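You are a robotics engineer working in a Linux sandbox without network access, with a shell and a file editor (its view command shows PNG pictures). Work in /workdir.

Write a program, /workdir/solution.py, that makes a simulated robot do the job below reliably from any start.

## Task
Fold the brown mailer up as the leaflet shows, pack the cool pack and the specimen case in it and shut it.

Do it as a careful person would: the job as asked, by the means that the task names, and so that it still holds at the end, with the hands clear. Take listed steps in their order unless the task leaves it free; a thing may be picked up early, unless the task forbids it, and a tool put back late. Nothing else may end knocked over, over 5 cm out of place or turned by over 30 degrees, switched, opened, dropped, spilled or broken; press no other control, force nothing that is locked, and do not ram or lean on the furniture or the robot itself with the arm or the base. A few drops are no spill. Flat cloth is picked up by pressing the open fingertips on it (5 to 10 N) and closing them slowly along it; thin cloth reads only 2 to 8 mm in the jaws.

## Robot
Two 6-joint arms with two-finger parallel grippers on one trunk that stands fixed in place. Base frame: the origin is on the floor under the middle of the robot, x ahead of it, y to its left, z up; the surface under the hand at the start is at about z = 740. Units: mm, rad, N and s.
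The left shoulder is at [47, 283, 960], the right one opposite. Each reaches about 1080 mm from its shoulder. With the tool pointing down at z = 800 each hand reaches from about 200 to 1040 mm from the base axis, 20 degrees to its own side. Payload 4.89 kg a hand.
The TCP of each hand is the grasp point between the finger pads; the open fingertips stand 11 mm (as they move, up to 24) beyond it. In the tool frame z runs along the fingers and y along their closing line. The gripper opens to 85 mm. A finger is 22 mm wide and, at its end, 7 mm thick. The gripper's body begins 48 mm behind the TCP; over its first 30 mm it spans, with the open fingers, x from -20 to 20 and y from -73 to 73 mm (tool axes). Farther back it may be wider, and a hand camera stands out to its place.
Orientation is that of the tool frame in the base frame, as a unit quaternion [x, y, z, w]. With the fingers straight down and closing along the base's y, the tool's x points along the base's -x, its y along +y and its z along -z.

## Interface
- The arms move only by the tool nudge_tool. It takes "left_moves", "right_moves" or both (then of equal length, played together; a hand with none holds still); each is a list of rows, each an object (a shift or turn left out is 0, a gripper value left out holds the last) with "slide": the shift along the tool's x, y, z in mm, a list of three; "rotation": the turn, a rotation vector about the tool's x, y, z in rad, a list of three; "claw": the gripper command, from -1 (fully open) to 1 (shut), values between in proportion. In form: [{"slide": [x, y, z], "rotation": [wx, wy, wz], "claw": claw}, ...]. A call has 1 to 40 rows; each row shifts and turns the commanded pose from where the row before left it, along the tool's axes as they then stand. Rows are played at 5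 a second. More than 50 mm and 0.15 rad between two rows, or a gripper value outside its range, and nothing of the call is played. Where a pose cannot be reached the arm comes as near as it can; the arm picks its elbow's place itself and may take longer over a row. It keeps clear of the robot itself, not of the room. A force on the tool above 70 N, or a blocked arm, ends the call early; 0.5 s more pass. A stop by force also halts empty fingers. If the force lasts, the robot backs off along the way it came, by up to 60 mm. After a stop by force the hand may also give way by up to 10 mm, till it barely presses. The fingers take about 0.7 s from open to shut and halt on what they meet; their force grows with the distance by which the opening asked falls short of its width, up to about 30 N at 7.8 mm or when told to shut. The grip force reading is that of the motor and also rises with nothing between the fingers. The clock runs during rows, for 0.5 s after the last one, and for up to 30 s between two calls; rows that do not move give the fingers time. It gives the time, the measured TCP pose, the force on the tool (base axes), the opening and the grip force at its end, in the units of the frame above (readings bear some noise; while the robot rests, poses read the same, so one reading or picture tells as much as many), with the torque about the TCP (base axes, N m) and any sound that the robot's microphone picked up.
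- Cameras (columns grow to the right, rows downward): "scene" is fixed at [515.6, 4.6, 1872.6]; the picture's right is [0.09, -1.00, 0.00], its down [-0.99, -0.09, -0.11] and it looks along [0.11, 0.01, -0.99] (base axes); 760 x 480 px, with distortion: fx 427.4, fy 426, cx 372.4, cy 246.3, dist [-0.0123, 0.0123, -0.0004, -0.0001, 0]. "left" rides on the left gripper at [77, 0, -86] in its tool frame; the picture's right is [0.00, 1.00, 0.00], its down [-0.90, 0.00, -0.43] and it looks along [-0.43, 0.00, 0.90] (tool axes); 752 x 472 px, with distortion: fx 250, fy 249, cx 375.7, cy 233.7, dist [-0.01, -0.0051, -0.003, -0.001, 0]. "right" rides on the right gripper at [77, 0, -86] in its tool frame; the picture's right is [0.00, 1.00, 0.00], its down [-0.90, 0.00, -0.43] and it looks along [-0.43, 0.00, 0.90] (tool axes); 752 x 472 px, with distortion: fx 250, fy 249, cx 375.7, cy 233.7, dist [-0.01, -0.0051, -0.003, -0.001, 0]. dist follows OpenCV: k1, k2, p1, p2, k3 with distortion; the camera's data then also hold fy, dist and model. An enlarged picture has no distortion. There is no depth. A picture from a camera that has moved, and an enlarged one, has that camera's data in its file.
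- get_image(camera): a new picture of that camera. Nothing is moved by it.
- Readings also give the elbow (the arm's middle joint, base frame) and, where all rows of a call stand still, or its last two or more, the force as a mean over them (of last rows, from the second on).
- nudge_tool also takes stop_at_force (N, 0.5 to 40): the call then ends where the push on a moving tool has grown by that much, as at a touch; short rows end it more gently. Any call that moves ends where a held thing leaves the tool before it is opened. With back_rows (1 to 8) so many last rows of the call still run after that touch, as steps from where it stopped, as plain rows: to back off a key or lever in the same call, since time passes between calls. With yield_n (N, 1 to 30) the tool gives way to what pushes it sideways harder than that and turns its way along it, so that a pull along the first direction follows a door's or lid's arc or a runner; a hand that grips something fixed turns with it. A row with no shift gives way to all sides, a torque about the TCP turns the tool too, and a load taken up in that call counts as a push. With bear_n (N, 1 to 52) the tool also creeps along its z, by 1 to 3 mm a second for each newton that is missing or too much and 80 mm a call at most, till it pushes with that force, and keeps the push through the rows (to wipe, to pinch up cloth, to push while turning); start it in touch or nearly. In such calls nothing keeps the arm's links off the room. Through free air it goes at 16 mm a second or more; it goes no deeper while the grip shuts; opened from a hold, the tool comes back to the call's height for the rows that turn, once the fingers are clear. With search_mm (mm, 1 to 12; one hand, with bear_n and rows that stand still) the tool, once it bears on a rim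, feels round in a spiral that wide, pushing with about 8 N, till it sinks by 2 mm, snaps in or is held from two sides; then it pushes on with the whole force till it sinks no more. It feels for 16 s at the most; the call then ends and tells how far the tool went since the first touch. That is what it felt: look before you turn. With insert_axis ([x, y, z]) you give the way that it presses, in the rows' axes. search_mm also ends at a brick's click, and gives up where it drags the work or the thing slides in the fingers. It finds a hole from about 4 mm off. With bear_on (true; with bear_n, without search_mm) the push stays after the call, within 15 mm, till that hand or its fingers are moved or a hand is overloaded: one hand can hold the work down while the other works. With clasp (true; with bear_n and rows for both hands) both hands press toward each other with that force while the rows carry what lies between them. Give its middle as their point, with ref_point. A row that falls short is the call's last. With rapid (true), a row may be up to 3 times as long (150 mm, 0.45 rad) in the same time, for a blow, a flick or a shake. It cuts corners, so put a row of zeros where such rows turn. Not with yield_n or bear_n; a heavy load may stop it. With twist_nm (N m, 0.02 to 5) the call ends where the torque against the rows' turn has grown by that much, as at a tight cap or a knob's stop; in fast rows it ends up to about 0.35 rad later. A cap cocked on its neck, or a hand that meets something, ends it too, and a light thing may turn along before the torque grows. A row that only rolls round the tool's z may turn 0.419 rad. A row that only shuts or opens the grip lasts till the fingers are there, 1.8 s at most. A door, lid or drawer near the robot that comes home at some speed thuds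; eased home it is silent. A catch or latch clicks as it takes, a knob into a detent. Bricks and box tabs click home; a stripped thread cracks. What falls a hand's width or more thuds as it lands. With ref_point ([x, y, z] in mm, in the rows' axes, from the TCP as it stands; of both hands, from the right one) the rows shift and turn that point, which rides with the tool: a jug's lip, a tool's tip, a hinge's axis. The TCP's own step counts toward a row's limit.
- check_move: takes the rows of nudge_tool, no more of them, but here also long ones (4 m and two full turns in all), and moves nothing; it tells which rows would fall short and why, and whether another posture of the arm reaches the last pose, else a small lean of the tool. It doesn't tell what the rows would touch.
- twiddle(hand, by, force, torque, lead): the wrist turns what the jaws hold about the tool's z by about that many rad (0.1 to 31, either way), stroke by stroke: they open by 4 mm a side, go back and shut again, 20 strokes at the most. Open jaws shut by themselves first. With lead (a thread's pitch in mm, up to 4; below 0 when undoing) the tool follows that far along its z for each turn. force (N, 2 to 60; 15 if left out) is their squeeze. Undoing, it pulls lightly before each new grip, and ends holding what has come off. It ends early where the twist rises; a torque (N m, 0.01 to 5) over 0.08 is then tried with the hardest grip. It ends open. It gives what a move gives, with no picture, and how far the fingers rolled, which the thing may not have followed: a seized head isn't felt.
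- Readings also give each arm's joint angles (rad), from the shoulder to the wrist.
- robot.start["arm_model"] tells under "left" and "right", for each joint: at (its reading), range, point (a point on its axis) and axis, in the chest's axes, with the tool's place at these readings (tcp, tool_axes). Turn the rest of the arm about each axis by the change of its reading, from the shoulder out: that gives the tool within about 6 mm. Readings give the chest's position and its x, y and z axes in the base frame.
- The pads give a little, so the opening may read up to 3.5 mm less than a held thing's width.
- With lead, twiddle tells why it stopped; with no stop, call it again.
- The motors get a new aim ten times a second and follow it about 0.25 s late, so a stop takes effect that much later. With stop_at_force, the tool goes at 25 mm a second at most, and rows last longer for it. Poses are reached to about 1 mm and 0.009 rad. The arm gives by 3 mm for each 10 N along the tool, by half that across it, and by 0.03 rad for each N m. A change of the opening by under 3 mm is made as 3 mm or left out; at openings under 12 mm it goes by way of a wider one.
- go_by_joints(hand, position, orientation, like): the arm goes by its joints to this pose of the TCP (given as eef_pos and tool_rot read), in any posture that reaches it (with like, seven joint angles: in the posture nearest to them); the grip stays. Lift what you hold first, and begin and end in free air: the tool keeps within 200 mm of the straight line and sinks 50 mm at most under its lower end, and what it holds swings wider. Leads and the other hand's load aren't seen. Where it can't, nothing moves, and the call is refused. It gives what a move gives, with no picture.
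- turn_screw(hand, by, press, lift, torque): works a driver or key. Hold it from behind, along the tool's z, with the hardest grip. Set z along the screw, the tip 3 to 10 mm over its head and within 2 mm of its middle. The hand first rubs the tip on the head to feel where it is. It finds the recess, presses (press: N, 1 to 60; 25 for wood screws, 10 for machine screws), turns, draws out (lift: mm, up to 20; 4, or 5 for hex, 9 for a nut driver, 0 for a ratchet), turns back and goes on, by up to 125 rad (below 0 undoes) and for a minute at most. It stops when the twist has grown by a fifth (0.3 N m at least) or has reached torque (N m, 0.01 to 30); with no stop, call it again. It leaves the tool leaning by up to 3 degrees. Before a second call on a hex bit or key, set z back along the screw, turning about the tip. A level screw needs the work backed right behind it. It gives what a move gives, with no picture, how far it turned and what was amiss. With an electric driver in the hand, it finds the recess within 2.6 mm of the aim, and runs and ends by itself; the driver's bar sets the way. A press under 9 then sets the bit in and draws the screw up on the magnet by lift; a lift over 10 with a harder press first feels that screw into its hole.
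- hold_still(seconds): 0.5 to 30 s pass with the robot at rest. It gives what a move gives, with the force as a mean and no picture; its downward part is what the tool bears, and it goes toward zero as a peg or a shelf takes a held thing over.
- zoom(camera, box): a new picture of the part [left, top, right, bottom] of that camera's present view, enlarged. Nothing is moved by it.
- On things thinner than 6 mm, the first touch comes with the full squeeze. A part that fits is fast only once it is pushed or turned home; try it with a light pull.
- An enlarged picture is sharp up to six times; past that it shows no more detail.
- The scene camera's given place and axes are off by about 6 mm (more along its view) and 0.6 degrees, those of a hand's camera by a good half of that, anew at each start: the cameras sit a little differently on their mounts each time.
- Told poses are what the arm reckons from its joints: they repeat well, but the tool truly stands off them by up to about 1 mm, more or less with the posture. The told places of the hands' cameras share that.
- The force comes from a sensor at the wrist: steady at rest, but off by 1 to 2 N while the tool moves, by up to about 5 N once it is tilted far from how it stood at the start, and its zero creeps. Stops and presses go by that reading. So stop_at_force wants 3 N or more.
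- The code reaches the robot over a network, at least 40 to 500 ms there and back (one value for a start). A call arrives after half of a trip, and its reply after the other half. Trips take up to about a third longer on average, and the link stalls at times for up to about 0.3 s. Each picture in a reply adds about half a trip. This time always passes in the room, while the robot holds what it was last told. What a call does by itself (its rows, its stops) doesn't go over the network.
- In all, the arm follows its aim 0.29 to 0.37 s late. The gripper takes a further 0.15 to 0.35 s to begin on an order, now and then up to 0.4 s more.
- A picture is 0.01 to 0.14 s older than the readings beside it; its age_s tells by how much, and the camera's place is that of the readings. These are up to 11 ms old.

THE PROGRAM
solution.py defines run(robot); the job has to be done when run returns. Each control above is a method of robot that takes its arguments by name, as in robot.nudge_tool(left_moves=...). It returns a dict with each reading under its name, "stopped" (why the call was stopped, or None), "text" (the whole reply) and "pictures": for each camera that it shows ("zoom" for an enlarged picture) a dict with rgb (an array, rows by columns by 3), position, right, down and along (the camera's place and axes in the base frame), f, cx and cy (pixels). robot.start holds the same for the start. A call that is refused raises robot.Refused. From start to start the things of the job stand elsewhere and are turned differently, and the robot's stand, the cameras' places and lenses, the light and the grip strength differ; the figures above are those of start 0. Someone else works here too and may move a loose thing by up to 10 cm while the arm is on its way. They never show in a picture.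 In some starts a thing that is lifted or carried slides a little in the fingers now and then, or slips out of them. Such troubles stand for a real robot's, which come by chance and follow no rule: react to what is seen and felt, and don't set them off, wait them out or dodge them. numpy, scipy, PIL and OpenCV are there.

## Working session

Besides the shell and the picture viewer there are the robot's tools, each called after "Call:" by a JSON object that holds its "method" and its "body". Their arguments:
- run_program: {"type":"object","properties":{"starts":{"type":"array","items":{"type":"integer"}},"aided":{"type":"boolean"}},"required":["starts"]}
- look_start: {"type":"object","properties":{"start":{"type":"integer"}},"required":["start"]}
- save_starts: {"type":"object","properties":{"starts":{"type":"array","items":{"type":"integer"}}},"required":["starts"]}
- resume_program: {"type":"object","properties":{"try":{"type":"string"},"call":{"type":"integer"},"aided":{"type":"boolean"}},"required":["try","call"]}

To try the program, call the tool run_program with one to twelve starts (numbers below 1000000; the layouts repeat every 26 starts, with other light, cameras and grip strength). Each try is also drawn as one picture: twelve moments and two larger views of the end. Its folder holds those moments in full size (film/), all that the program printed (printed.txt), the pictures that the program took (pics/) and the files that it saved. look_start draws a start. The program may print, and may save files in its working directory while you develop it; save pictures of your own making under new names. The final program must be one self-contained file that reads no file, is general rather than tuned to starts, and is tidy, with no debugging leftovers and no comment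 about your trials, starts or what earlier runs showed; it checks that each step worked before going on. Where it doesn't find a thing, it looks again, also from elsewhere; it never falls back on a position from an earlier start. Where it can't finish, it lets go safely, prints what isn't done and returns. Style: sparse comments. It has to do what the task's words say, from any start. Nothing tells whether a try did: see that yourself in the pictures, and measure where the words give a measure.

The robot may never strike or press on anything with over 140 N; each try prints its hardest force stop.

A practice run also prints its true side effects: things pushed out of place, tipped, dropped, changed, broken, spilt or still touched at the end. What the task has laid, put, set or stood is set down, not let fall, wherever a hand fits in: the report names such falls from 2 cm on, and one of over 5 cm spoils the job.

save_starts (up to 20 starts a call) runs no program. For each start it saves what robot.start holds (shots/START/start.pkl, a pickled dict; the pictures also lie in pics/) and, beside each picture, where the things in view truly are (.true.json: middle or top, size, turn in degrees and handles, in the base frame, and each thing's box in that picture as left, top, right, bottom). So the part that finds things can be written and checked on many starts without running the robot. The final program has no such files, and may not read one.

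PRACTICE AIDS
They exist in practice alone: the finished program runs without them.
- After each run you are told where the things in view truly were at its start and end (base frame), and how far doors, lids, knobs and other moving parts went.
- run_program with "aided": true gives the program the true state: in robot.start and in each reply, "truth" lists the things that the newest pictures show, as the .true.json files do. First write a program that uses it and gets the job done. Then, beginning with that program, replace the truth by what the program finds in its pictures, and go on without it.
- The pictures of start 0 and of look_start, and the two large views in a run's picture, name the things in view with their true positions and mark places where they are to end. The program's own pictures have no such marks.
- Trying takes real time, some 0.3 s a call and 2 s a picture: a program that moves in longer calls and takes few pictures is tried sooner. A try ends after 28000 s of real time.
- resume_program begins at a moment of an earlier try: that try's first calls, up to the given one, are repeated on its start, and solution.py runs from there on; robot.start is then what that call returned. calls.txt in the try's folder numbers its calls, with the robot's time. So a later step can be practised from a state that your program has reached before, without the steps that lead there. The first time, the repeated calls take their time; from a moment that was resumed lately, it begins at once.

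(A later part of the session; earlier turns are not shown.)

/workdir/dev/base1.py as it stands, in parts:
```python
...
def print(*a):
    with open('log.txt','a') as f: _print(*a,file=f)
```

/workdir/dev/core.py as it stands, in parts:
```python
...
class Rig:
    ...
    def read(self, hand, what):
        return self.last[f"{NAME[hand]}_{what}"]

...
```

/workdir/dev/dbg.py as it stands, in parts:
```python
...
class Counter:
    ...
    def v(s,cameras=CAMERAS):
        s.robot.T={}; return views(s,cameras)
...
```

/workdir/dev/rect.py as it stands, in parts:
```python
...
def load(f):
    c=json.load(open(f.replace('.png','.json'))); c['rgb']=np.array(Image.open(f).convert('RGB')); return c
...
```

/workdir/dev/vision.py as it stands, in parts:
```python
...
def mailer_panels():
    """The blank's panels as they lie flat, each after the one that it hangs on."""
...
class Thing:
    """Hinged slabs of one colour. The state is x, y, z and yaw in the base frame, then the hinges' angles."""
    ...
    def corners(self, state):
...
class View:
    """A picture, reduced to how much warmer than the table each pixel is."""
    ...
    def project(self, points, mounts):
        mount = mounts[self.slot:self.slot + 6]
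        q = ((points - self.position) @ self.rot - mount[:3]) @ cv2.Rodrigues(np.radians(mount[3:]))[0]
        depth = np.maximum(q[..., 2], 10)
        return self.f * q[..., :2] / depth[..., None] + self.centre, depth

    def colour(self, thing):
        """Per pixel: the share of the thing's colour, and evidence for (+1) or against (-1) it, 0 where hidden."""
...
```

```bash
cd /workdir/runs; cut -c1-220 040_start17/log.txt | grep -v "^      spot" | head -150
```

```text
== 0 lay the blank out call 0 t 0 real 0
      fit 0.08 222
      fit 0.76 2226
[4] t3 seen [ 702.8  127.5 -112.9] err [ 0.8 -1.8 -0. ] 
edge 478.0 foot 1007.0
[4] cool pack True [617.1 496.4 740.   99.8] err [ 2.1  1.4  0.  -4.2  0. ]
[4] specimen case True [ 691.5 -222.3  740.    57.6] err [ 0.5 -1.3  0.  -0.4  0. ]
room cool pack [617.1 496.4 740. ] 116 [618. 500. 740.] 120
room specimen case [ 691.5 -222.3  740. ] -158 [ 698. -400.  740.] 20
[7] specimen case True [ 689.  -225.3  740.    57.6] err [-2.  -4.3  0.  -0.4  0. ]
[10] gripped t 16.9 l [-210.1  -50.2  209.4] F[-0.4 -0.5 -0.1] g0.0 | r [224.8  38.3   5.5] F[-0.2  0.  -1.4] g44.0
[13] down t 22.8 l [-210.1  -50.3  209.4] F[-0.4 -0.4 -0.1] g0.0 | r [399.3  48.    3.9] F[ 0.2  0.8 -0.1] g44.0
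[17] specimen case True [ 702.6 -400.5  740.    -0.2] err [ 0.6 -1.5  0.  -0.2  0. ]
room specimen case [ 702.6 -400.5  740. ] 21 [ 698. -400.  740.] 20
stroke 0 Stroke(start=array([748.8, 108.1, 740. ]), end=array([686.,   0., 740.]), yaw=np.float64(-112.89192396834137), angle=np.float64(22.89192396834136)) {-1: array([-152.,  -61.,    0.]), 1: array([152.,  61.,   0.])
      fit 0.94 1596
[20] t29 seen [ 702.   127.4 -112.9] err [-0.  -1.9 -0. ] 
[23] pressed t 34.6 l [-310.    46.     0.1] F[-2.  -1.1  3.1] g0.0 | r [54.7 59.7 -0.1] F[2.  0.8 2.4] g0.0
[24] dragged t 38.8 l [-165.7  -93.8    1.8] F[ 0.5  0.4 -0.2] g0.0 | r [166.7  66.6   2. ] F[-0.9 -0.9 -0.7] g0.0
      fit 0.76 2298
[29] t42 seen [639.5   2.7 -89.5] err [-1.2 -3.  -0.5] 
[29] cool pack True [615.8 495.2 740.   99.9] err [ 0.8  0.2  0.  -4.1  0. ]
[29] specimen case True [ 701.4 -402.7  740.    -0. ] err [-0.6 -3.7  0.  -0.   0. ]
room cool pack [615.8 495.2 740. ] 115 [618. 500. 740.] 120
room specimen case [ 701.4 -402.7  740. ] 23 [ 698. -400.  740.] 20
      fit 0.76 2316
[33] t44 seen [639.6   2.7 -89.6] err [-1.  -3.  -0.5] 
      fit 0.84 4140
[36] t48 seen [640.2   5.5 -89.4] err [-0.5 -0.2 -0.4] 
== 1 bend a wing call 36 t 48.4 real 104
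drift [ 3.   1.2 -3.1]
      fit 0.65 1164
[41] t56 seen [641.    3.7 -89.5] err [-0.6 -0.6 -0.2] 
[46] preload t 67.5 l [ -8.8 195.5   5.2] F[-15.7  -7.9  36.1] g0.0 | r [149.3 198.    0.1] F[21.8 -4.2  5.2] g0.0
[47] lifted t 69.3 l [ -8.8 195.5   5.2] F[-16.4  -8.1  36.3] g0.0 | r [146.7 198.2  16. ] F[21.7 -1.8  3.1] g0.0
      fit 0.76 2322
[57] t85 seen [640.9   2.5 -89.6] err [-0.4 -0.2  0.2] rw=30/32
== 2 lift the lid call 57 t 84.9 real 197
drift [-0.3  0.  -2.7]
      fit 0.64 1122
[61] t90 seen [641.    2.2 -89.6] err [-0.3 -0.4  0.2] rw=31
[64] under t 100.0 l [ -0.6 -14.9   7.4] F[-0.8 -4.3 34.9] g0.0 | r [ 98.4 194.5  12.4] F[ 1.  -0.  -0.9] g2.8
      fit 0.77 2328
[77] t128 seen [641.7   2.7 -89.3] err [-0.3 -0.3 -0.1] bw=48 rw=31/32
== 3 fold the back wall call 77 t 127.5 real 311
drift [ 0.5  0.8 -1.7]
      fit 0.67 1278
[81] t132 seen [641.7   2.3 -89.3] err [-0.3 -0.7 -0.1] bw=48/47 rw=31
[84] 138 t 150.7 l [-140.   -14.     5.7] F[ 1.9 -8.  34.6] g0.0 | r [75.3 13.9 61.3] F[-0.9  0.1  2.1] g0.0
      fit 0.76 2316
[91] t161 seen [641.7   4.1 -89.4] err [-0.3 -0.2 -0.1] bw=77 rw=33/33
== 4 crease the right inner wall call 91 t 161.3 real 396
drift [ 3.1 -0.5 -0.5]
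      fit 0.58 1020
[95] t168 seen [641.6   3.3 -89.3] err [-0.4 -0.7 -0.1] bw=76/77 rw=34/33
[100] preload t 178.6 l [110.8  -0.2   9.6] F[-15.   -7.4  37.9] g0.0 | r [236.    0.5   0.1] F[22.6 -2.8  5.8] g0.0
[101] lifted t 180.4 l [110.8  -0.1   9.6] F[-15.   -6.9  37.9] g0.0 | r [232.7   0.4  20.2] F[21.1 -1.1  4.6] g0.0
      fit 0.76 2226
[110] t196 seen [642.1   2.6 -89.3] err [-0.5 -0.1 -0.2] bw=76 riw=39/40 rw=33/33
== 5 crease the left inner wall call 110 t 195.8 real 485
drift [-3.9 -0.5 -0.5]
      fit 0.78 1518
[114] t202 seen [642.3   3.3 -89.4] err [-0.7  0.3 -0.2] bw=76/77 riw=39 rw=33
[119] preload t 213.1 l [-237.4    0.1    0.5] F[-23.5  -4.9   6.6] g0.0 | r [-112.7   -0.3    9.4] F[12.6 -5.6 37.2] g0.0
[120] lifted t 214.9 l [-233.9    0.4   20.4] F[-20.9  -1.5   5.2] g0.0 | r [-112.7   -0.2    9.4] F[12.8 -5.4 37.2] g0.0
      fit 0.74 2172
[129] t230 seen [642.7   5.5 -89.3] err [-0.3 -0.1 -0.1] bw=76 riw=40/40 rw=34/33 liw=41/40
== 6 fold the front wall call 129 t 230.3 real 566
drift [-1.1 -1.7 -2.3]
      fit 0.57 882
[133] t236 seen [642.5   5.2 -89.4] err [-0.5 -0.4 -0.2] bw=75/76 riw=40 rw=34/33 liw=40/40
[138] preload t 244.2 l [-21.5  13.2   4.4] F[ 1.8 12.  37.6] g0.0 | r [  29.5 -132.6    0.1] F[  1.8 -23.7   9.8] g0.0
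[139] lifted t 246.1 l [-21.5  13.3   4.4] F[ 1.5 11.1 38.4] g0.0 | r [  29.6 -130.6   15.3] F[ -0.5 -18.9  -1. ] g0.0
      fit 0.73 2304
[149] t268 seen [640.    5.7 -89.1] err [ 0.4 -0.3 -0. ] fw=123 bw=75 riw=39/40 rw=34/33 liw=40/40
== 7 fold the right ears in call 149 t 268.5 real 671
drift [ 0.1  0.2 -0.9]
      fit 0.59 1062
[153] t275 seen [640.    5.2 -89.1] err [ 0.  -0.8 -0.1] fw=125/78 bw=76/76 riw=41/40 rw=34/33 liw=39/40
[156] ear t 288.2 l [-133.5   -9.6    5. ] F[-0.1 -7.8 29.6] g0.0 | r [66.9 37.  27.6] F[ 2.3 -1.5  2.3] g0.0
[161] ear t 304.0 l [-133.4   -9.5    5. ] F[-0.3 -7.1 29.4] g0.0 | r [ 65.9 -36.3  26.7] F[ 0.1  1.2 -0.3] g0.0
      fit 0.51 1632
      fit 0.08 108
LOST [640.    5.2 -89.1] err [ 0.  -0.8 -0.2] fw=73 bw=73 riw=41/40 rfe=86/87 rbe=84/83 rw=34/42 liw=39/40
      fit 0.92 3432
[174] t319 seen [639.7   6.  -89.1] err [-0.3 -0.  -0.2] fw=118 bw=70 riw=39/40 rfe=84/87 rbe=85/83 rw=43/42 liw=39/40
== 8 fold the left ears in call 174 t 319.4 real 797
drift [ 0.4  0.1 -0.9]
      fit 0.63 1344
[179] t327 seen [636.8   7.2 -89.9] err [-3.2  1.2 -0.9] fw=116/73 bw=69/71 riw=45/40 rfe=84/87 rbe=81/83 rw=38/42 liw=43/40
[182] ear t 340.3 l [-67.5  36.6  24.3] F[-2.4  0.2  1.7] g0.0 | r [134.8  -4.9   5. ] F[ 0.4 -7.7 29.3] g0.0
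[188] ear t 356.3 l [-66.6 -36.9  27.3] F[-0.6  0.5  0.5] g0.0 | r [134.8  -4.7   5. ] F[-0.  -7.1 29. ] g0.0
      fit 0.5 1578
      fit 0.06 84
LOST [636.8   7.2 -89.9] err [-3.5  1.2 -0.9] fw=73 bw=73 riw=45/40 rfe=84/87 rbe=81/83 rw=38/42 liw=43/40 lfe=86/88 lbe=84/82
      fit 0.89 3450
[201] t371 seen [640.5   5.7 -89.1] err [ 0.2 -0.3 -0.1] fw=118 bw=72 riw=39/40 rfe=84/87 rbe=84/83 rw=43/42 liw=39/40 lfe=84/88 lbe=84/82
== 9 raise the right wall call 201 t 371.3 real 922
drift [-0.5 -0.5 -2.3]
      fit 0.42 720
      fit 0.0 0
LOST [640.5   5.7 -89.1] err [ 0.2 -0.3 -0.1] fw=118/72 bw=72/73 riw=39 rfe=84/87 rbe=84/83 rw=43/42 liw=39 lfe=84/88 lbe=84/82
      fit 0.57 1836
[212] t385 seen [639.9   5.7 -89.1] err [-0.5 -0.3 -0. ] fw=117 bw=72 riw=40/40 rfe=84/87 rbe=84/83 rw=43/42 liw=40/40 lfe=84/88 lbe=82/82
drift [-0.1  0.3 -2.5]
      fit 0.42 732
      fit 0.0 0
LOST [639.9   5.7 -89.1] err [-0.8 -0.3 -0. ] fw=117/72 bw=72/73 riw=40 rfe=84/87 rbe=84/83 rw=43/42 liw=40 lfe=84/88 lbe=82/82
      fit 0.55 1782
      fit 0.0 0
LOST [639.9   5.7 -89.1] err [-0.8 -0.3 -0. ] fw=117 bw=72 riw=40/40 rfe=84/87 rbe=84/83 rw=43/42 liw=40/40 lfe=84/88 lbe=82/82
      fit 0.93 3486
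[228] t402 seen [640.8   5.3 -89.1] err [ 0.1 -0.7 -0.1] fw=124 bw=73 riw=39/40 rfe=84/87 rbe=85/83 rw=43/42 liw=39/40 lfe=84/88 lbe=83/82
drift [ 0.3 -0.7 -2.4]
      fit 0.41 732
      fit 0.0 0
LOST [640.8   5.3 -89.1] err [ 0.1 -0.7 -0.1] fw=124/72 bw=73/73 riw=39 rfe=84/87 rbe=85/83 rw=43/42 liw=39 lfe=84/88 lbe=83/82
      fit 0.54 1770
      fit 0.0 0
LOST [640.8   5.3 -89.1] err [ 0.1 -0.7 -0.1] fw=124 bw=73 riw=39/40 rfe=84/87 rbe=85/83 rw=43/42 liw=39/40 lfe=84/88 lbe=83/82
      fit 0.94 3522
[243] t418 seen [640.8   5.7 -89.1] err [ 0.1 -0.3 -0. ] fw=131 bw=73 riw=39/40 rfe=84/87 rbe=85/83 rw=43/42 liw=38/40 lfe=84/88 lbe=83/82
FAILED the mailer does not stay under the hand
[243]  t 418.2 l [-300.2 -119.5  300.9] F[-0.  -0.6 -0.1] g0.0 | r [ 300.7 -119.6  298.8] F[-1.3  0.1 -0.7] g0.0
real 1027 t 418.2
```

```bash
cd /workdir/runs; for s in 0 3; do echo "--- $s"; cut -c1-200 040_start$s/log.txt | grep -v "^      spot" | sed -n '/== 2/,$p'; done; for s in 2 8; do echo "--- $s"; cut -c1-200 040_start$s/log.txt | grep -v "^      spot\|^room\|cool\|specim" | head -30; done
```

```text
--- 0
== 2 lift the lid call 79 t 95.8 real 226
drift [ 0.4  0.6 -1.9]
      fit 0.96 2286
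[83] t102 seen [640.7  -0.6 -91.2] err [ 0.4  0.1 -0.2] rw=27
[86] under t 111.0 l [  0.4 -14.8   8.2] F[-1.1 -2.6 36.1] g0.0 | r [ 98.7 196.   12.7] F[-2.2  2.4  0.4] g2.7
      fit 0.75 2742
[99] t136 seen [640.4  -0.4 -91.1] err [-0.2 -0.1 -0.2] bw=-5 rw=-3/32
drift [-0.  -0.7 -2.2]
      fit 0.72 1704
[103] t141 seen [640.8  -0.5 -91.2] err [ 0.1  0.2 -0.2] bw=-5/46
[106] under t 149.9 l [ -0.  -15.9   7.9] F[-0.8 -2.7 36.4] g0.0 | r [ 98.2 195.3  12.8] F[-0.3  0.6 -1.6] g0.0
      fit 0.75 2718
[119] t175 seen [640.7  -0.5 -91.1] err [ 0.  -0.1 -0.2] bw=-9 rw=-5/32
drift [-0.3 -0.1 -2.1]
      fit 0.72 1662
[123] t180 seen [641.1  -0.4 -91.2] err [ 0.1  0.3 -0.1] bw=-10/50 rw=-6
[126] under t 188.6 l [ -0.1 -15.5   8. ] F[-1.  -2.3 34. ] g0.0 | r [ 98.6 196.6  12.1] F[-0.   0.7 -1.2] g0.0
      fit 0.74 2694
[139] t214 seen [641.1  -0.5 -91.2] err [ 0.1 -0.2 -0.1] bw=-13 rw=-1/32
FAILED the back wall stands at only -13 degrees
[139]  t 214.5 l [-209.8  -49.3  210.1] F[ 0.2  0.9 -0.7] g0.0 | r [210.3 -50.2 210.8] F[ 0.2  0.9 -0.5] g0.0
real 534 t 214.5
--- 3
== 2 lift the lid call 56 t 86.6 real 202
drift [ 0.1  0.2 -2.4]
      fit 0.96 2208
[60] t93 seen [644.5   0.5 -90.6] err [ 0.2 -0.5  0.3] rw=30
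[63] under t 102.5 l [  0.  -14.8   7.6] F[ 1.  -2.8 36.5] g0.0 | r [ 99.7 195.5  12.6] F[ 0.5 -3.   1.1] g2.7
      fit 0.73 2694
[76] t130 seen [645.1   0.9 -90.3] err [ 0.1 -0.4 -0. ] bw=12 rw=-5/33
drift [ 0.7  0.  -2.4]
      fit 0.69 1572
[80] t136 seen [645.3   0.9 -90.3] err [ 0.3 -0.4  0. ] bw=12/47 rw=-5
[83] under t 146.5 l [  0.7 -15.1   7.6] F[ 1.  -2.6 36.4] g0.0 | r [ 99.  196.   11.8] F[ 0.3 -1.6  0.3] g0.0
      fit 0.73 2640
[96] t176 seen [645.4   0.8 -90.4] err [ 0.4 -0.6 -0.1] bw=7 rw=-2/33
drift [ 0.5 -0.2 -2.3]
      fit 0.69 1566
[100] t182 seen [645.5   0.8 -90.3] err [ 0.1 -0.5 -0.2] bw=7/51
[103] under t 191.5 l [  0.6 -15.1   7.8] F[ 1.1 -2.6 36.1] g0.0 | r [ 98.8 196.8  11.7] F[ 0.2 -1.5  0.4] g0.0
      fit 0.72 2598
[117] t222 seen [645.5   0.9 -90.4] err [ 0.2 -0.4 -0.2] rw=-6/33
FAILED the back wall stands at only 4 degrees
[117]  t 221.6 l [-209.9  -50.2  209.8] F[ 0.8  1.5 -0.5] g0.0 | r [210.9 -49.9 210.1] F[ 0.3 -1.   0.5] g0.0
real 532 t 221.6
--- 2
== 0 lay the blank out call 0 t 0 real 0
      fit 0.16 522
      fit 0.96 3768
[4] t2 seen [647.2 -72.8 -96.7] err [1.5 0.9 0.2] 
edge 528.0 foot 983.0
[10] gripped t 15.5 l [-268.   131.1    5.5] F[-0.1  0.3 -1.5] g52.1 | r [209.9 -50.2 210.2] F[-0.4  0.5  1.1] g0.0
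[13] down t 21.4 l [-399.8  138.1    2. ] F[0.2 0.7 0.3] g52.1 | r [209.9 -50.2 210.2] F[-0.4  0.7  1. ] g0.0
[23] gripped t 35.2 l [-210.6  -49.7  210.6] F[-0.6  0.   0.3] g0.0 | r [323.7 209.    4.7] F[ 0.3  0.4 -0.9] g44.1
[26] down t 40.8 l [-210.6  -49.7  210.6] F[-0.5  0.1  0.2] g0.0 | r [400.3 177.3   0.7] F[-0.1  0.   1.6] g44.1
stroke 1 Stroke(start=array([696.8, -78.6, 740. ]), end=array([686.,   0., 740.]), yaw=np.float64(-96.70443669534708), angle=np.float64(6.704436695347084)) {-1: array([-152.,  -61.,    0.]), 1: array(
      fit 0.97 1536
[34] t47 seen [646.5 -72.8 -96.7] err [0.8 0.9 0.2] 
[36] pressed t 51.8 l [-97.3 -58.7  -0.6] F[-1.4 -1.2  2.5] g0.0 | r [243.5  54.6  -0. ] F[2.5 1.9 4.1] g0.0
[37] dragged t 54.9 l [-166.2  -93.9    2.6] F[-0.1  0.5  0.2] g0.0 | r [165.7  66.7   1.9] F[ 0.1 -0.  -0.2] g0.0
      fit 0.95 3540
[43] t59 seen [643.5  -1.  -92.1] err [ 0.9  1.7 -0.1] 
stroke 1 Stroke(start=array([693.5,  -2.9, 740. ]), end=array([686.,   0., 740.]), yaw=np.float64(-92.14530868453512), angle=np.float64(2.1453086845351095)) {-1: array([-152.,  -61.,    0.]), 1: array
      fit 0.96 1566
[46] t62 seen [643.3  -1.8 -92.1] err [ 0.6  0.9 -0.1] 
[48] pressed t 67.0 l [-162.4  -76.4   -0.8] F[-1.4 -1.7  3.4] g0.0 | r [165.1  62.4  -0. ] F[1.6 1.2 2.2] g0.0
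[49] dragged t 68.6 l [-165.   -94.7    2.6] F[0.2 0.1 0. ] g0.0 | r [165.3  65.7   3.1] F[ 0.1 -0.1 -0.2] g0.0
      fit 0.96 3522
[54] t72 seen [643.4   0.7 -92.2] err [ 1.4  1.7 -0. ] 
stroke 1 Stroke(start=array([693.4,  -1.2, 740. ]), end=array([686.,   0., 740.]), yaw=np.float64(-92.17366800361519), angle=np.float64(2.173668003615205)) {-1: array([-152.,  -61.,    0.]), 1: array(
      fit 0.96 1596
[57] t75 seen [642.8  -0.1 -92.2] err [0.8 0.9 0. ] 
[59] pressed t 79.3 l [-164.5  -76.4   -0.5] F[-1.1 -1.2  2.3] g0.0 | r [163.5  62.   -0. ] F[2.  1.3 2.3] g0.0
[60] dragged t 80.6 l [-165.7  -94.5    3. ] F[ 0.1  0.5 -0.1] g0.0 | r [165.2  65.9   2.9] F[-0.2  0.1 -0.3] g0.0
      fit 0.97 3540
[65] t84 seen [643.6   0.6 -92.2] err [1.6 1.6 0. ] 
--- 8
== 0 lay the blank out call 0 t 0 real 0
      fit 0.17 600
      fit 0.98 3528
[4] t2 seen [788.2  36.8  15.6] err [ 1.2 -0.2 -0.4] 
edge 576.0 foot 1055.0
[10] gripped t 16.1 l [-210.1  -50.6  210.4] F[-0.7  0.8  0.9] g0.0 | r [296.6 175.7   5.1] F[-0.5 -0.6 -1.3] g43.9
[13] down t 21.4 l [-210.2  -50.7  210.4] F[-0.9  0.7  1.2] g0.0 | r [400.  166.7   2.4] F[-0.3  0.2  0.1] g43.9
stroke 84 Stroke(start=array([774.7,  84.9, 740. ]), end=array([705.,   0., 740.]), yaw=np.float64(15.649910423349182), angle=np.float64(-22.63926651928911)) {-1: array([ 86., 234.,   0.]), 1: array([
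      fit 0.97 1548
[20] t28 seen [788.4  36.8  15.8] err [ 1.4 -0.2 -0.2] 
[22] pressed t 31.9 l [-301.4  168.4    0.1] F[-1.7  0.7  3. ] g0.0 | r [78.5 -4.   0.2] F[ 1.7 -1.3  2.5] g0.0
[23] dragged t 35.6 l [-185.3  182.7    2.6] F[-0.2 -0.2 -0.3] g0.0 | r [ 105.  -131.8    2.9] F[-0.5 -1.  -1. ] g0.0
      fit 0.99 3708
[29] t40 seen [710.5 -51.4  -4.8] err [ 0.5 -1.4  0.2] 
stroke 1 Stroke(start=array([714.7,  -1.6, 740. ]), end=array([705.,   0., 740.]), yaw=np.float64(-4.848075604537713), angle=np.float64(-85.15192439546229)) {-1: array([-86., 234.,   0.]), 1: array([1
      fit 0.97 1446
[32] t43 seen [711.5 -50.5  -4.7] err [ 1.5 -0.5  0.3] 
[34] pressed t 47.3 l [-201.   -18.5    0.1] F[-0.1 -0.1  0. ] g0.0 | r [136.8 220.5   0.1] F[0.  1.2 1.2] g0.0
[35] dragged t 55.3 l [-99.8 257.6   2.9] F[ 0.5 -1.3  1.7] g0.0 | r [165.1 -75.2   2.9] F[-0.  -0.4 -1.1] g0.0
      fit 0.96 3480
[40] t59 seen [667.4  11.5 -80.4] err [ 0.1 -0.5 -0.2] 
stroke 1 Stroke(start=array([716.7,  19.9, 740. ]), end=array([705.,   0., 740.]), yaw=np.float64(-80.39177033424832), angle=np.float64(-9.60822966575168)) {-1: array([-152.,   61.,    0.]), 1: array(
      fit 0.97 1494
[43] t62 seen [667.5  12.8 -80.4] err [ 0.2  0.8 -0.2] 
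[45] pressed t 65.9 l [-185.    65.3   -0.1] F[-0.9  1.4  2.8] g0.0 | r [161.7 -30.3  -0. ] F[ 1.5 -1.8  2.5] g0.0
[46] dragged t 67.6 l [-165.7   85.4    2.9] F[-0.2 -0.6 -0.1] g0.0 | r [165.2 -75.1   2.9] F[-0.3  0.  -1.2] g0.0
      fit 0.95 3414
[51] t71 seen [662.5   0.5 -87.4] err [ 1.2 -0.5 -0.2] 
stroke 1 Stroke(start=array([712.5,   2.8, 740. ]), end=array([705.,   0., 740.]), yaw=np.float64(-87.36992139233146), angle=np.float64(-2.630078607668537)) {-1: array([-152.,   61.,    0.]), 1: array
      fit 0.97 1590
```

```bash
cd /workdir/runs; ls 040_start0/pics | tail -12; cat ../dev/vt.py ../dev/sheet.py; ls 040_start17/pics | wc -l; ls 040_start0; sed -n 1,8p 040_start0/calls.txt | cut -c1-150
```

```text
139_right.json
139_right.png
142_scene.json
142_scene.png
143_right.json
143_right.png
159_scene.json
159_scene.png
160_left.json
160_left.png
161_right.json
161_right.png
import time,json,sys
exec(open('/workdir/dev/core.py').read()); exec(open('/workdir/dev/vision.py').read())
from rect import load
from PIL import Image
np.set_printoptions(precision=1,suppress=True,linewidth=200)
def overlay(pic,view,things,mounts):
    im=pic['rgb'].copy()
    if pic.get('dist') is not None:
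        K=lambda fy:np.array([[pic['f'],0,pic['cx']],[0,fy,pic['cy']],[0,0,1]]); im=cv2.undistort(im,K(pic['fy']),np.array(pic['dist'],float),None,K(pic['f']))
    for th in things:
        p=view.project(th.corners(th.state),mounts)[0]
        for s in th.slabs: cv2.polylines(im,[cv2.convexHull(np.round(np.clip(p[s],-5000,5000)*16).astype(np.int32))],True,(0,255,0),1,cv2.LINE_AA,4)
    return im
if __name__=='__main__':
  for n in range(20):
    pics=[load(f'../shots/{n}/pics/000_{c}.png') for c in CAMERAS]
    T={t['name']:t for t in json.load(open(f'../shots/{n}/pics/000_scene.true.json'))['things']}
    t0=time.process_time()
    views=[View(c,p) for c,p in zip(CAMERAS,pics)]
    m=Thing('brown mailer',mailer_panels(),3,0.36); mounts=np.zeros(18)
    search(m,views,mounts,range(0,360,5)); t1=time.process_time()
    mounts,q,L=fit(m,views,mounts,np.r_[30,30,0,8,np.zeros(16)],1); t2=time.process_time()
    err=lambda th,p:np.r_[th.state[:2]-T[th.name]['centre'][:2],(th.state[3]-T[th.name]['yaw']+p/2)%p-p/2] if th.name in T else None
    print(n,err(m,360),round(q,2),L,'t',round(t1-t0,1),round(t2-t1,1),end=' ')
    for it in(slab('cool pack',100,52,-0.95),slab('specimen case',88,44,1.25)):
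        search(it,views,mounts,range(0,180,15)); _,q,L=fit(it,views,mounts,vec(30,30,0,20)); print('|',err(it,180),round(q,2),L,end=' ')
    print(round(time.process_time()-t2,1))
import sys
from PIL import Image
out=sys.argv[1]; cols=int(sys.argv[2]); sc=float(sys.argv[3]); fs=sys.argv[4:]
w,h=int(760*sc),int(480*sc)
W=Image.new('RGB',(w*cols,h*((len(fs)+cols-1)//cols)))
for k,f in enumerate(fs): W.paste(Image.open(f).convert('RGB').resize((w,h),Image.LANCZOS),((k%cols)*w,(k//cols)*h))
W.save(out)
174
calls.txt
film
film.png
log.txt
pics
printed.txt
solution.py
states.txt
1 1.9 s nudge_tool
2 1.9 s get_image
3 2.1 s get_image
4 2.2 s get_image
5 7.1 s nudge_tool
6 7.2 s get_image
7 7.3 s get_image
8 8.6 s nudge_tool
```

```bash
cd /workdir/runs; ls 040_start0/pics | grep png | tr '\n' ' '; python3 ../dev/sheet.py /tmp/a.png 2 1 040_start0/pics/159_scene.png 040_start0/pics/160_left.png 040_start0/pics/161_right.png 040_start0/pics/142_scene.png; cat ../dev/rect.py | head -12
```

```text
000_left.png 000_right.png 000_scene.png 002_scene.png 003_left.png 004_right.png 007_scene.png 008_right.png 019_scene.png 020_right.png 022_left.png 023_right.png 031_scene.png 032_left.png 033_right.png 035_left.png 036_right.png 044_scene.png 045_left.png 046_right.png 048_left.png 049_right.png 056_scene.png 057_left.png 058_right.png 060_scene.png 061_left.png 062_right.png 064_left.png 065_right.png 070_scene.png 071_right.png 089_scene.png 090_left.png 091_right.png 095_scene.png 096_right.png 114_scene.png 115_left.png 116_right.png 119_scene.png 120_right.png 137_scene.png 138_left.png 139_right.png 142_scene.png 143_right.png 159_scene.png 160_left.png 161_right.png import json, numpy as np, cv2
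from PIL import Image
def load(f):
    c=json.load(open(f.replace('.png','.json'))); c['rgb']=np.array(Image.open(f).convert('RGB')); return c
def proj(c,P):
    d=P-np.array(c['position']); z=d@np.array(c['along']); x=d@np.array(c['right'])/z; y=d@np.array(c['down'])/z
    k1,k2,p1,p2,k3=c.get('dist',[0]*5); r2=x*x+y*y; g=1+k1*r2+k2*r2*r2+k3*r2**3
    xd=x*g+2*p1*x*y+p2*(r2+2*x*x); yd=y*g+p1*(r2+2*y*y)+2*p2*x*y
    return np.stack([c['f']*xd+c['cx'],c.get('fy',c['f'])*yd+c['cy']],-1)
def rect(c,cen,yaw,ext,res,z=743):
    u=np.arange(ext[0],ext[1],res); v=np.arange(ext[3],ext[2],-res); U,W=np.meshgrid(u,v)
    a=np.radians(yaw); P=np.stack([cen[0]+U*np.cos(a)-W*np.sin(a),cen[1]+U*np.sin(a)+W*np.cos(a),U*0+z],-1)
```

View /tmp/a.png

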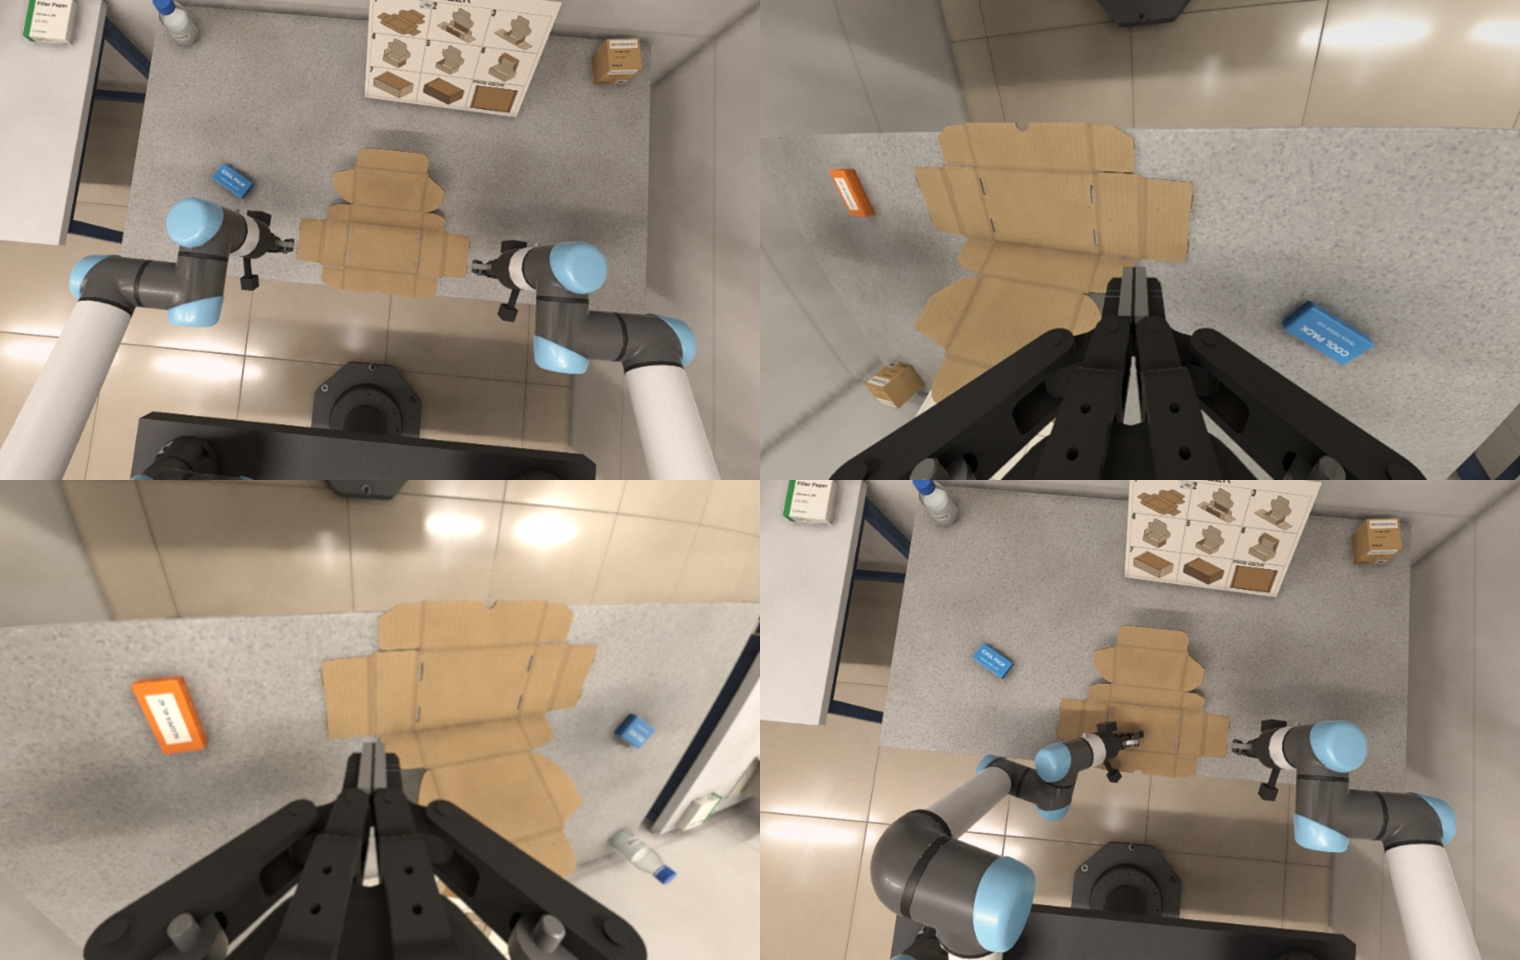

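```bash
cd /workdir/dev; cat > rp.py <<'E'
import time,json,sys,glob,ast
exec(open('/workdir/dev/core.py').read()); exec(open('/workdir/dev/vision.py').read()); exec(open('/workdir/dev/worker.py').read())
from rect import load
from PIL import Image
np.set_printoptions(precision=1,suppress=True,linewidth=200)
log=print
def overlay(pic,view,things,mounts):
    im=pic['rgb'].copy()
    if pic.get('dist') is not None:
        K=lambda fy:np.array([[pic['f'],0,pic['cx']],[0,fy,pic['cy']],[0,0,1]]); im=cv2.undistort(im,K(pic['fy']),np.array(pic['dist'],float),None,K(pic['f']))
    for th in things:
        p=view.project(th.corners(th.state),mounts)[0]
        for s in th.slabs: cv2.polylines(im,[cv2.convexHull(np.round(np.clip(p[s],-5000,5000)*16).astype(np.int32))],True,(0,255,0),1,cv2.LINE_AA,4)
    return im
def state(run,i):
    return [ast.literal_eval(l.split(' ',1)[1]) for l in open(f'../runs/{run}/states.txt') if l.startswith(f'{i} ')][-1]
def pics(run): return sorted(f for f in glob.glob(f'../runs/{run}/pics/*.png') if '/000_' not in f)
def views_of(fs):
    P=[load(f) for f in fs]; return P,[View(f.split('_')[-1][:-4],p) for f,p in zip(fs,P)]
def evid(v,m): return np.repeat(((v.colour(m)[1]+1)*127).astype(np.uint8)[...,None],3,2)
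def save(ims,cols,out='/tmp/a.png',sc=1):
    w,h=int(760*sc),int(480*sc); W=Image.new('RGB',(w*cols,h*((len(ims)+cols-1)//cols)))
    for k,im in enumerate(ims): W.paste(Image.fromarray(im).resize((w,h),Image.LANCZOS),((k%cols)*w,(k//cols)*h))
    W.save(out)
E
cat > t2.py <<'E'
from rp import *
run='040_start17'; S=state(run,9); fs=pics(run); print([f.split('/')[-1][:-4] for f in fs][-32:])
m=Thing('mailer',mailer_panels(),3,0.36); m.state=np.array(S['mailer']); m['front wall']=72; mo=np.array(S['mounts'])
P,V=views_of(fs[-6:-3])
save([overlay(p,v,[m],mo) for p,v in zip(P,V)]+[evid(v,m) for v in V],3,sc=0.85)
E
python3 t2.py
```

```text
['200_scene', '201_left', '202_right', '206_scene', '207_left', '225_scene', '226_left', '227_right', '229_scene', '230_left', '231_right', '235_scene', '236_right', '240_scene', '241_left', '242_right', '246_scene', '247_right', '251_scene', '252_left', '253_right', '256_scene', '257_left', '258_right', '262_scene', '263_right', '267_scene', '268_left', '269_right', '271_scene', '272_left', '273_right']
```

View /tmp/a.png

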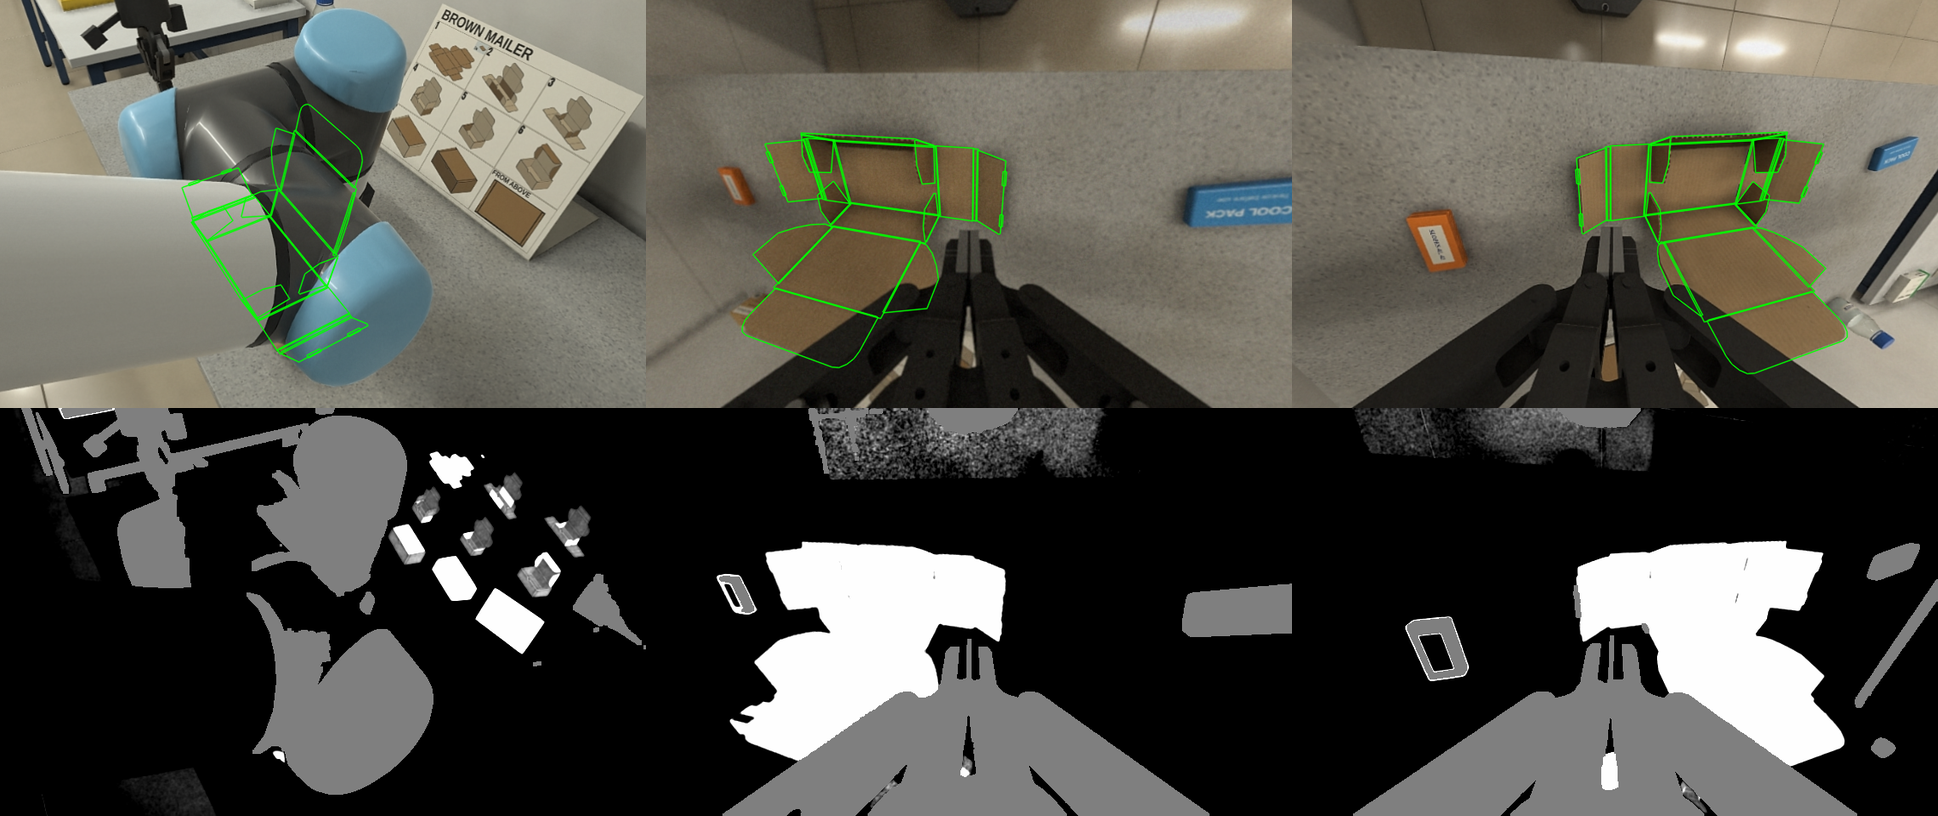

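```bash
cd /workdir/dev; python3 -c "
import pickle,json
s=pickle.load(open('../shots/17/start.pkl','rb')); print(json.dumps(s['arm_model']['right'])[:1500]); print(s['right_joint angles'], s['right_elbow'], s['right_eef_pos'], s['chest position'], s['chest axes']); print(list(s))
"; python3 -c "
from PIL import Image
r='../runs/040_start17/pics/'
W=Image.new('RGB',(1800,1000))
for k,(f,b) in enumerate((('251_scene',None),('252_left',(60,40,460,330)),('253_right',(300,40,700,330)),('268_left',(100,130,430,370)),('269_right',(320,130,650,370)))):
    im=Image.open(r+f+'.png').convert('RGB'); im=im.crop(b) if b else im
    W.paste(im.resize((600,440),Image.LANCZOS),((k%3)*600,(k//3)*450))
W.crop((0,0,1800,900)).save('/tmp/a.png')"
```

```text
{"at": [0.39584, 0.26494, 0.0, 1.52402, 1.78984, 1.5701, 0.39636], "range": [[-2.96706, 2.96706], [-1.65806, 1.95477], [0.0, 0.0], [0.03491, 2.86234], [-1.15192, 4.76475], [-2.96706, 2.96706], [-3.05433, 3.05433]], "point": [[60.0, -420.0, 0.0], [6.8, -292.7, 0.0], [6.8, -292.7, 0.0], [160.0, -370.6, 410.2], [513.1, -223.1, 325.3], [464.1, -105.9, 325.3], [556.5, -67.2, 225.4]], "axis": [[0.0, 0.0, 1.0], [-0.3856, 0.9227, 0.0], [0.0, 0.0, 0.0], [-0.3856, 0.9227, 0.0], [0.3856, -0.9227, 0.0], [-0.9227, -0.3856, -0.0007], [0.0004, 0.0009, -1.0]], "slides": [false, false, false, false, false, false, false], "tcp": [556.5, -67.1, 83.3], "tool_axes": [[-1.0, 0.0004, -0.0004], [0.0004, 1.0, 0.0009], [0.0004, 0.0009, -1.0]]}
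[0.396, 0.265, 0.0, 1.524, 1.789, 1.571, 0.396] [160.1, -370.8, 1370.2] [556.6, -67.3, 1043.1] [0.2, 0.0, 960.0] [[1.0, -0.0002, 0.0], [0.0002, 1.0, 0.0], [0.0, 0.0, 1.0]]
['stopped', 'text', 'time_s', 'left_eef_pos', 'left_tool_rot', 'left_force', 'left_moment', 'left_finger_gap', 'left_grasp_force', 'left_joint angles', 'left_elbow', 'right_eef_pos', 'right_tool_rot', 'right_force', 'right_moment', 'right_finger_gap', 'right_grasp_force', 'right_joint angles', 'right_elbow', 'chest position', 'chest axes', 'pictures', 'arm_model']
```

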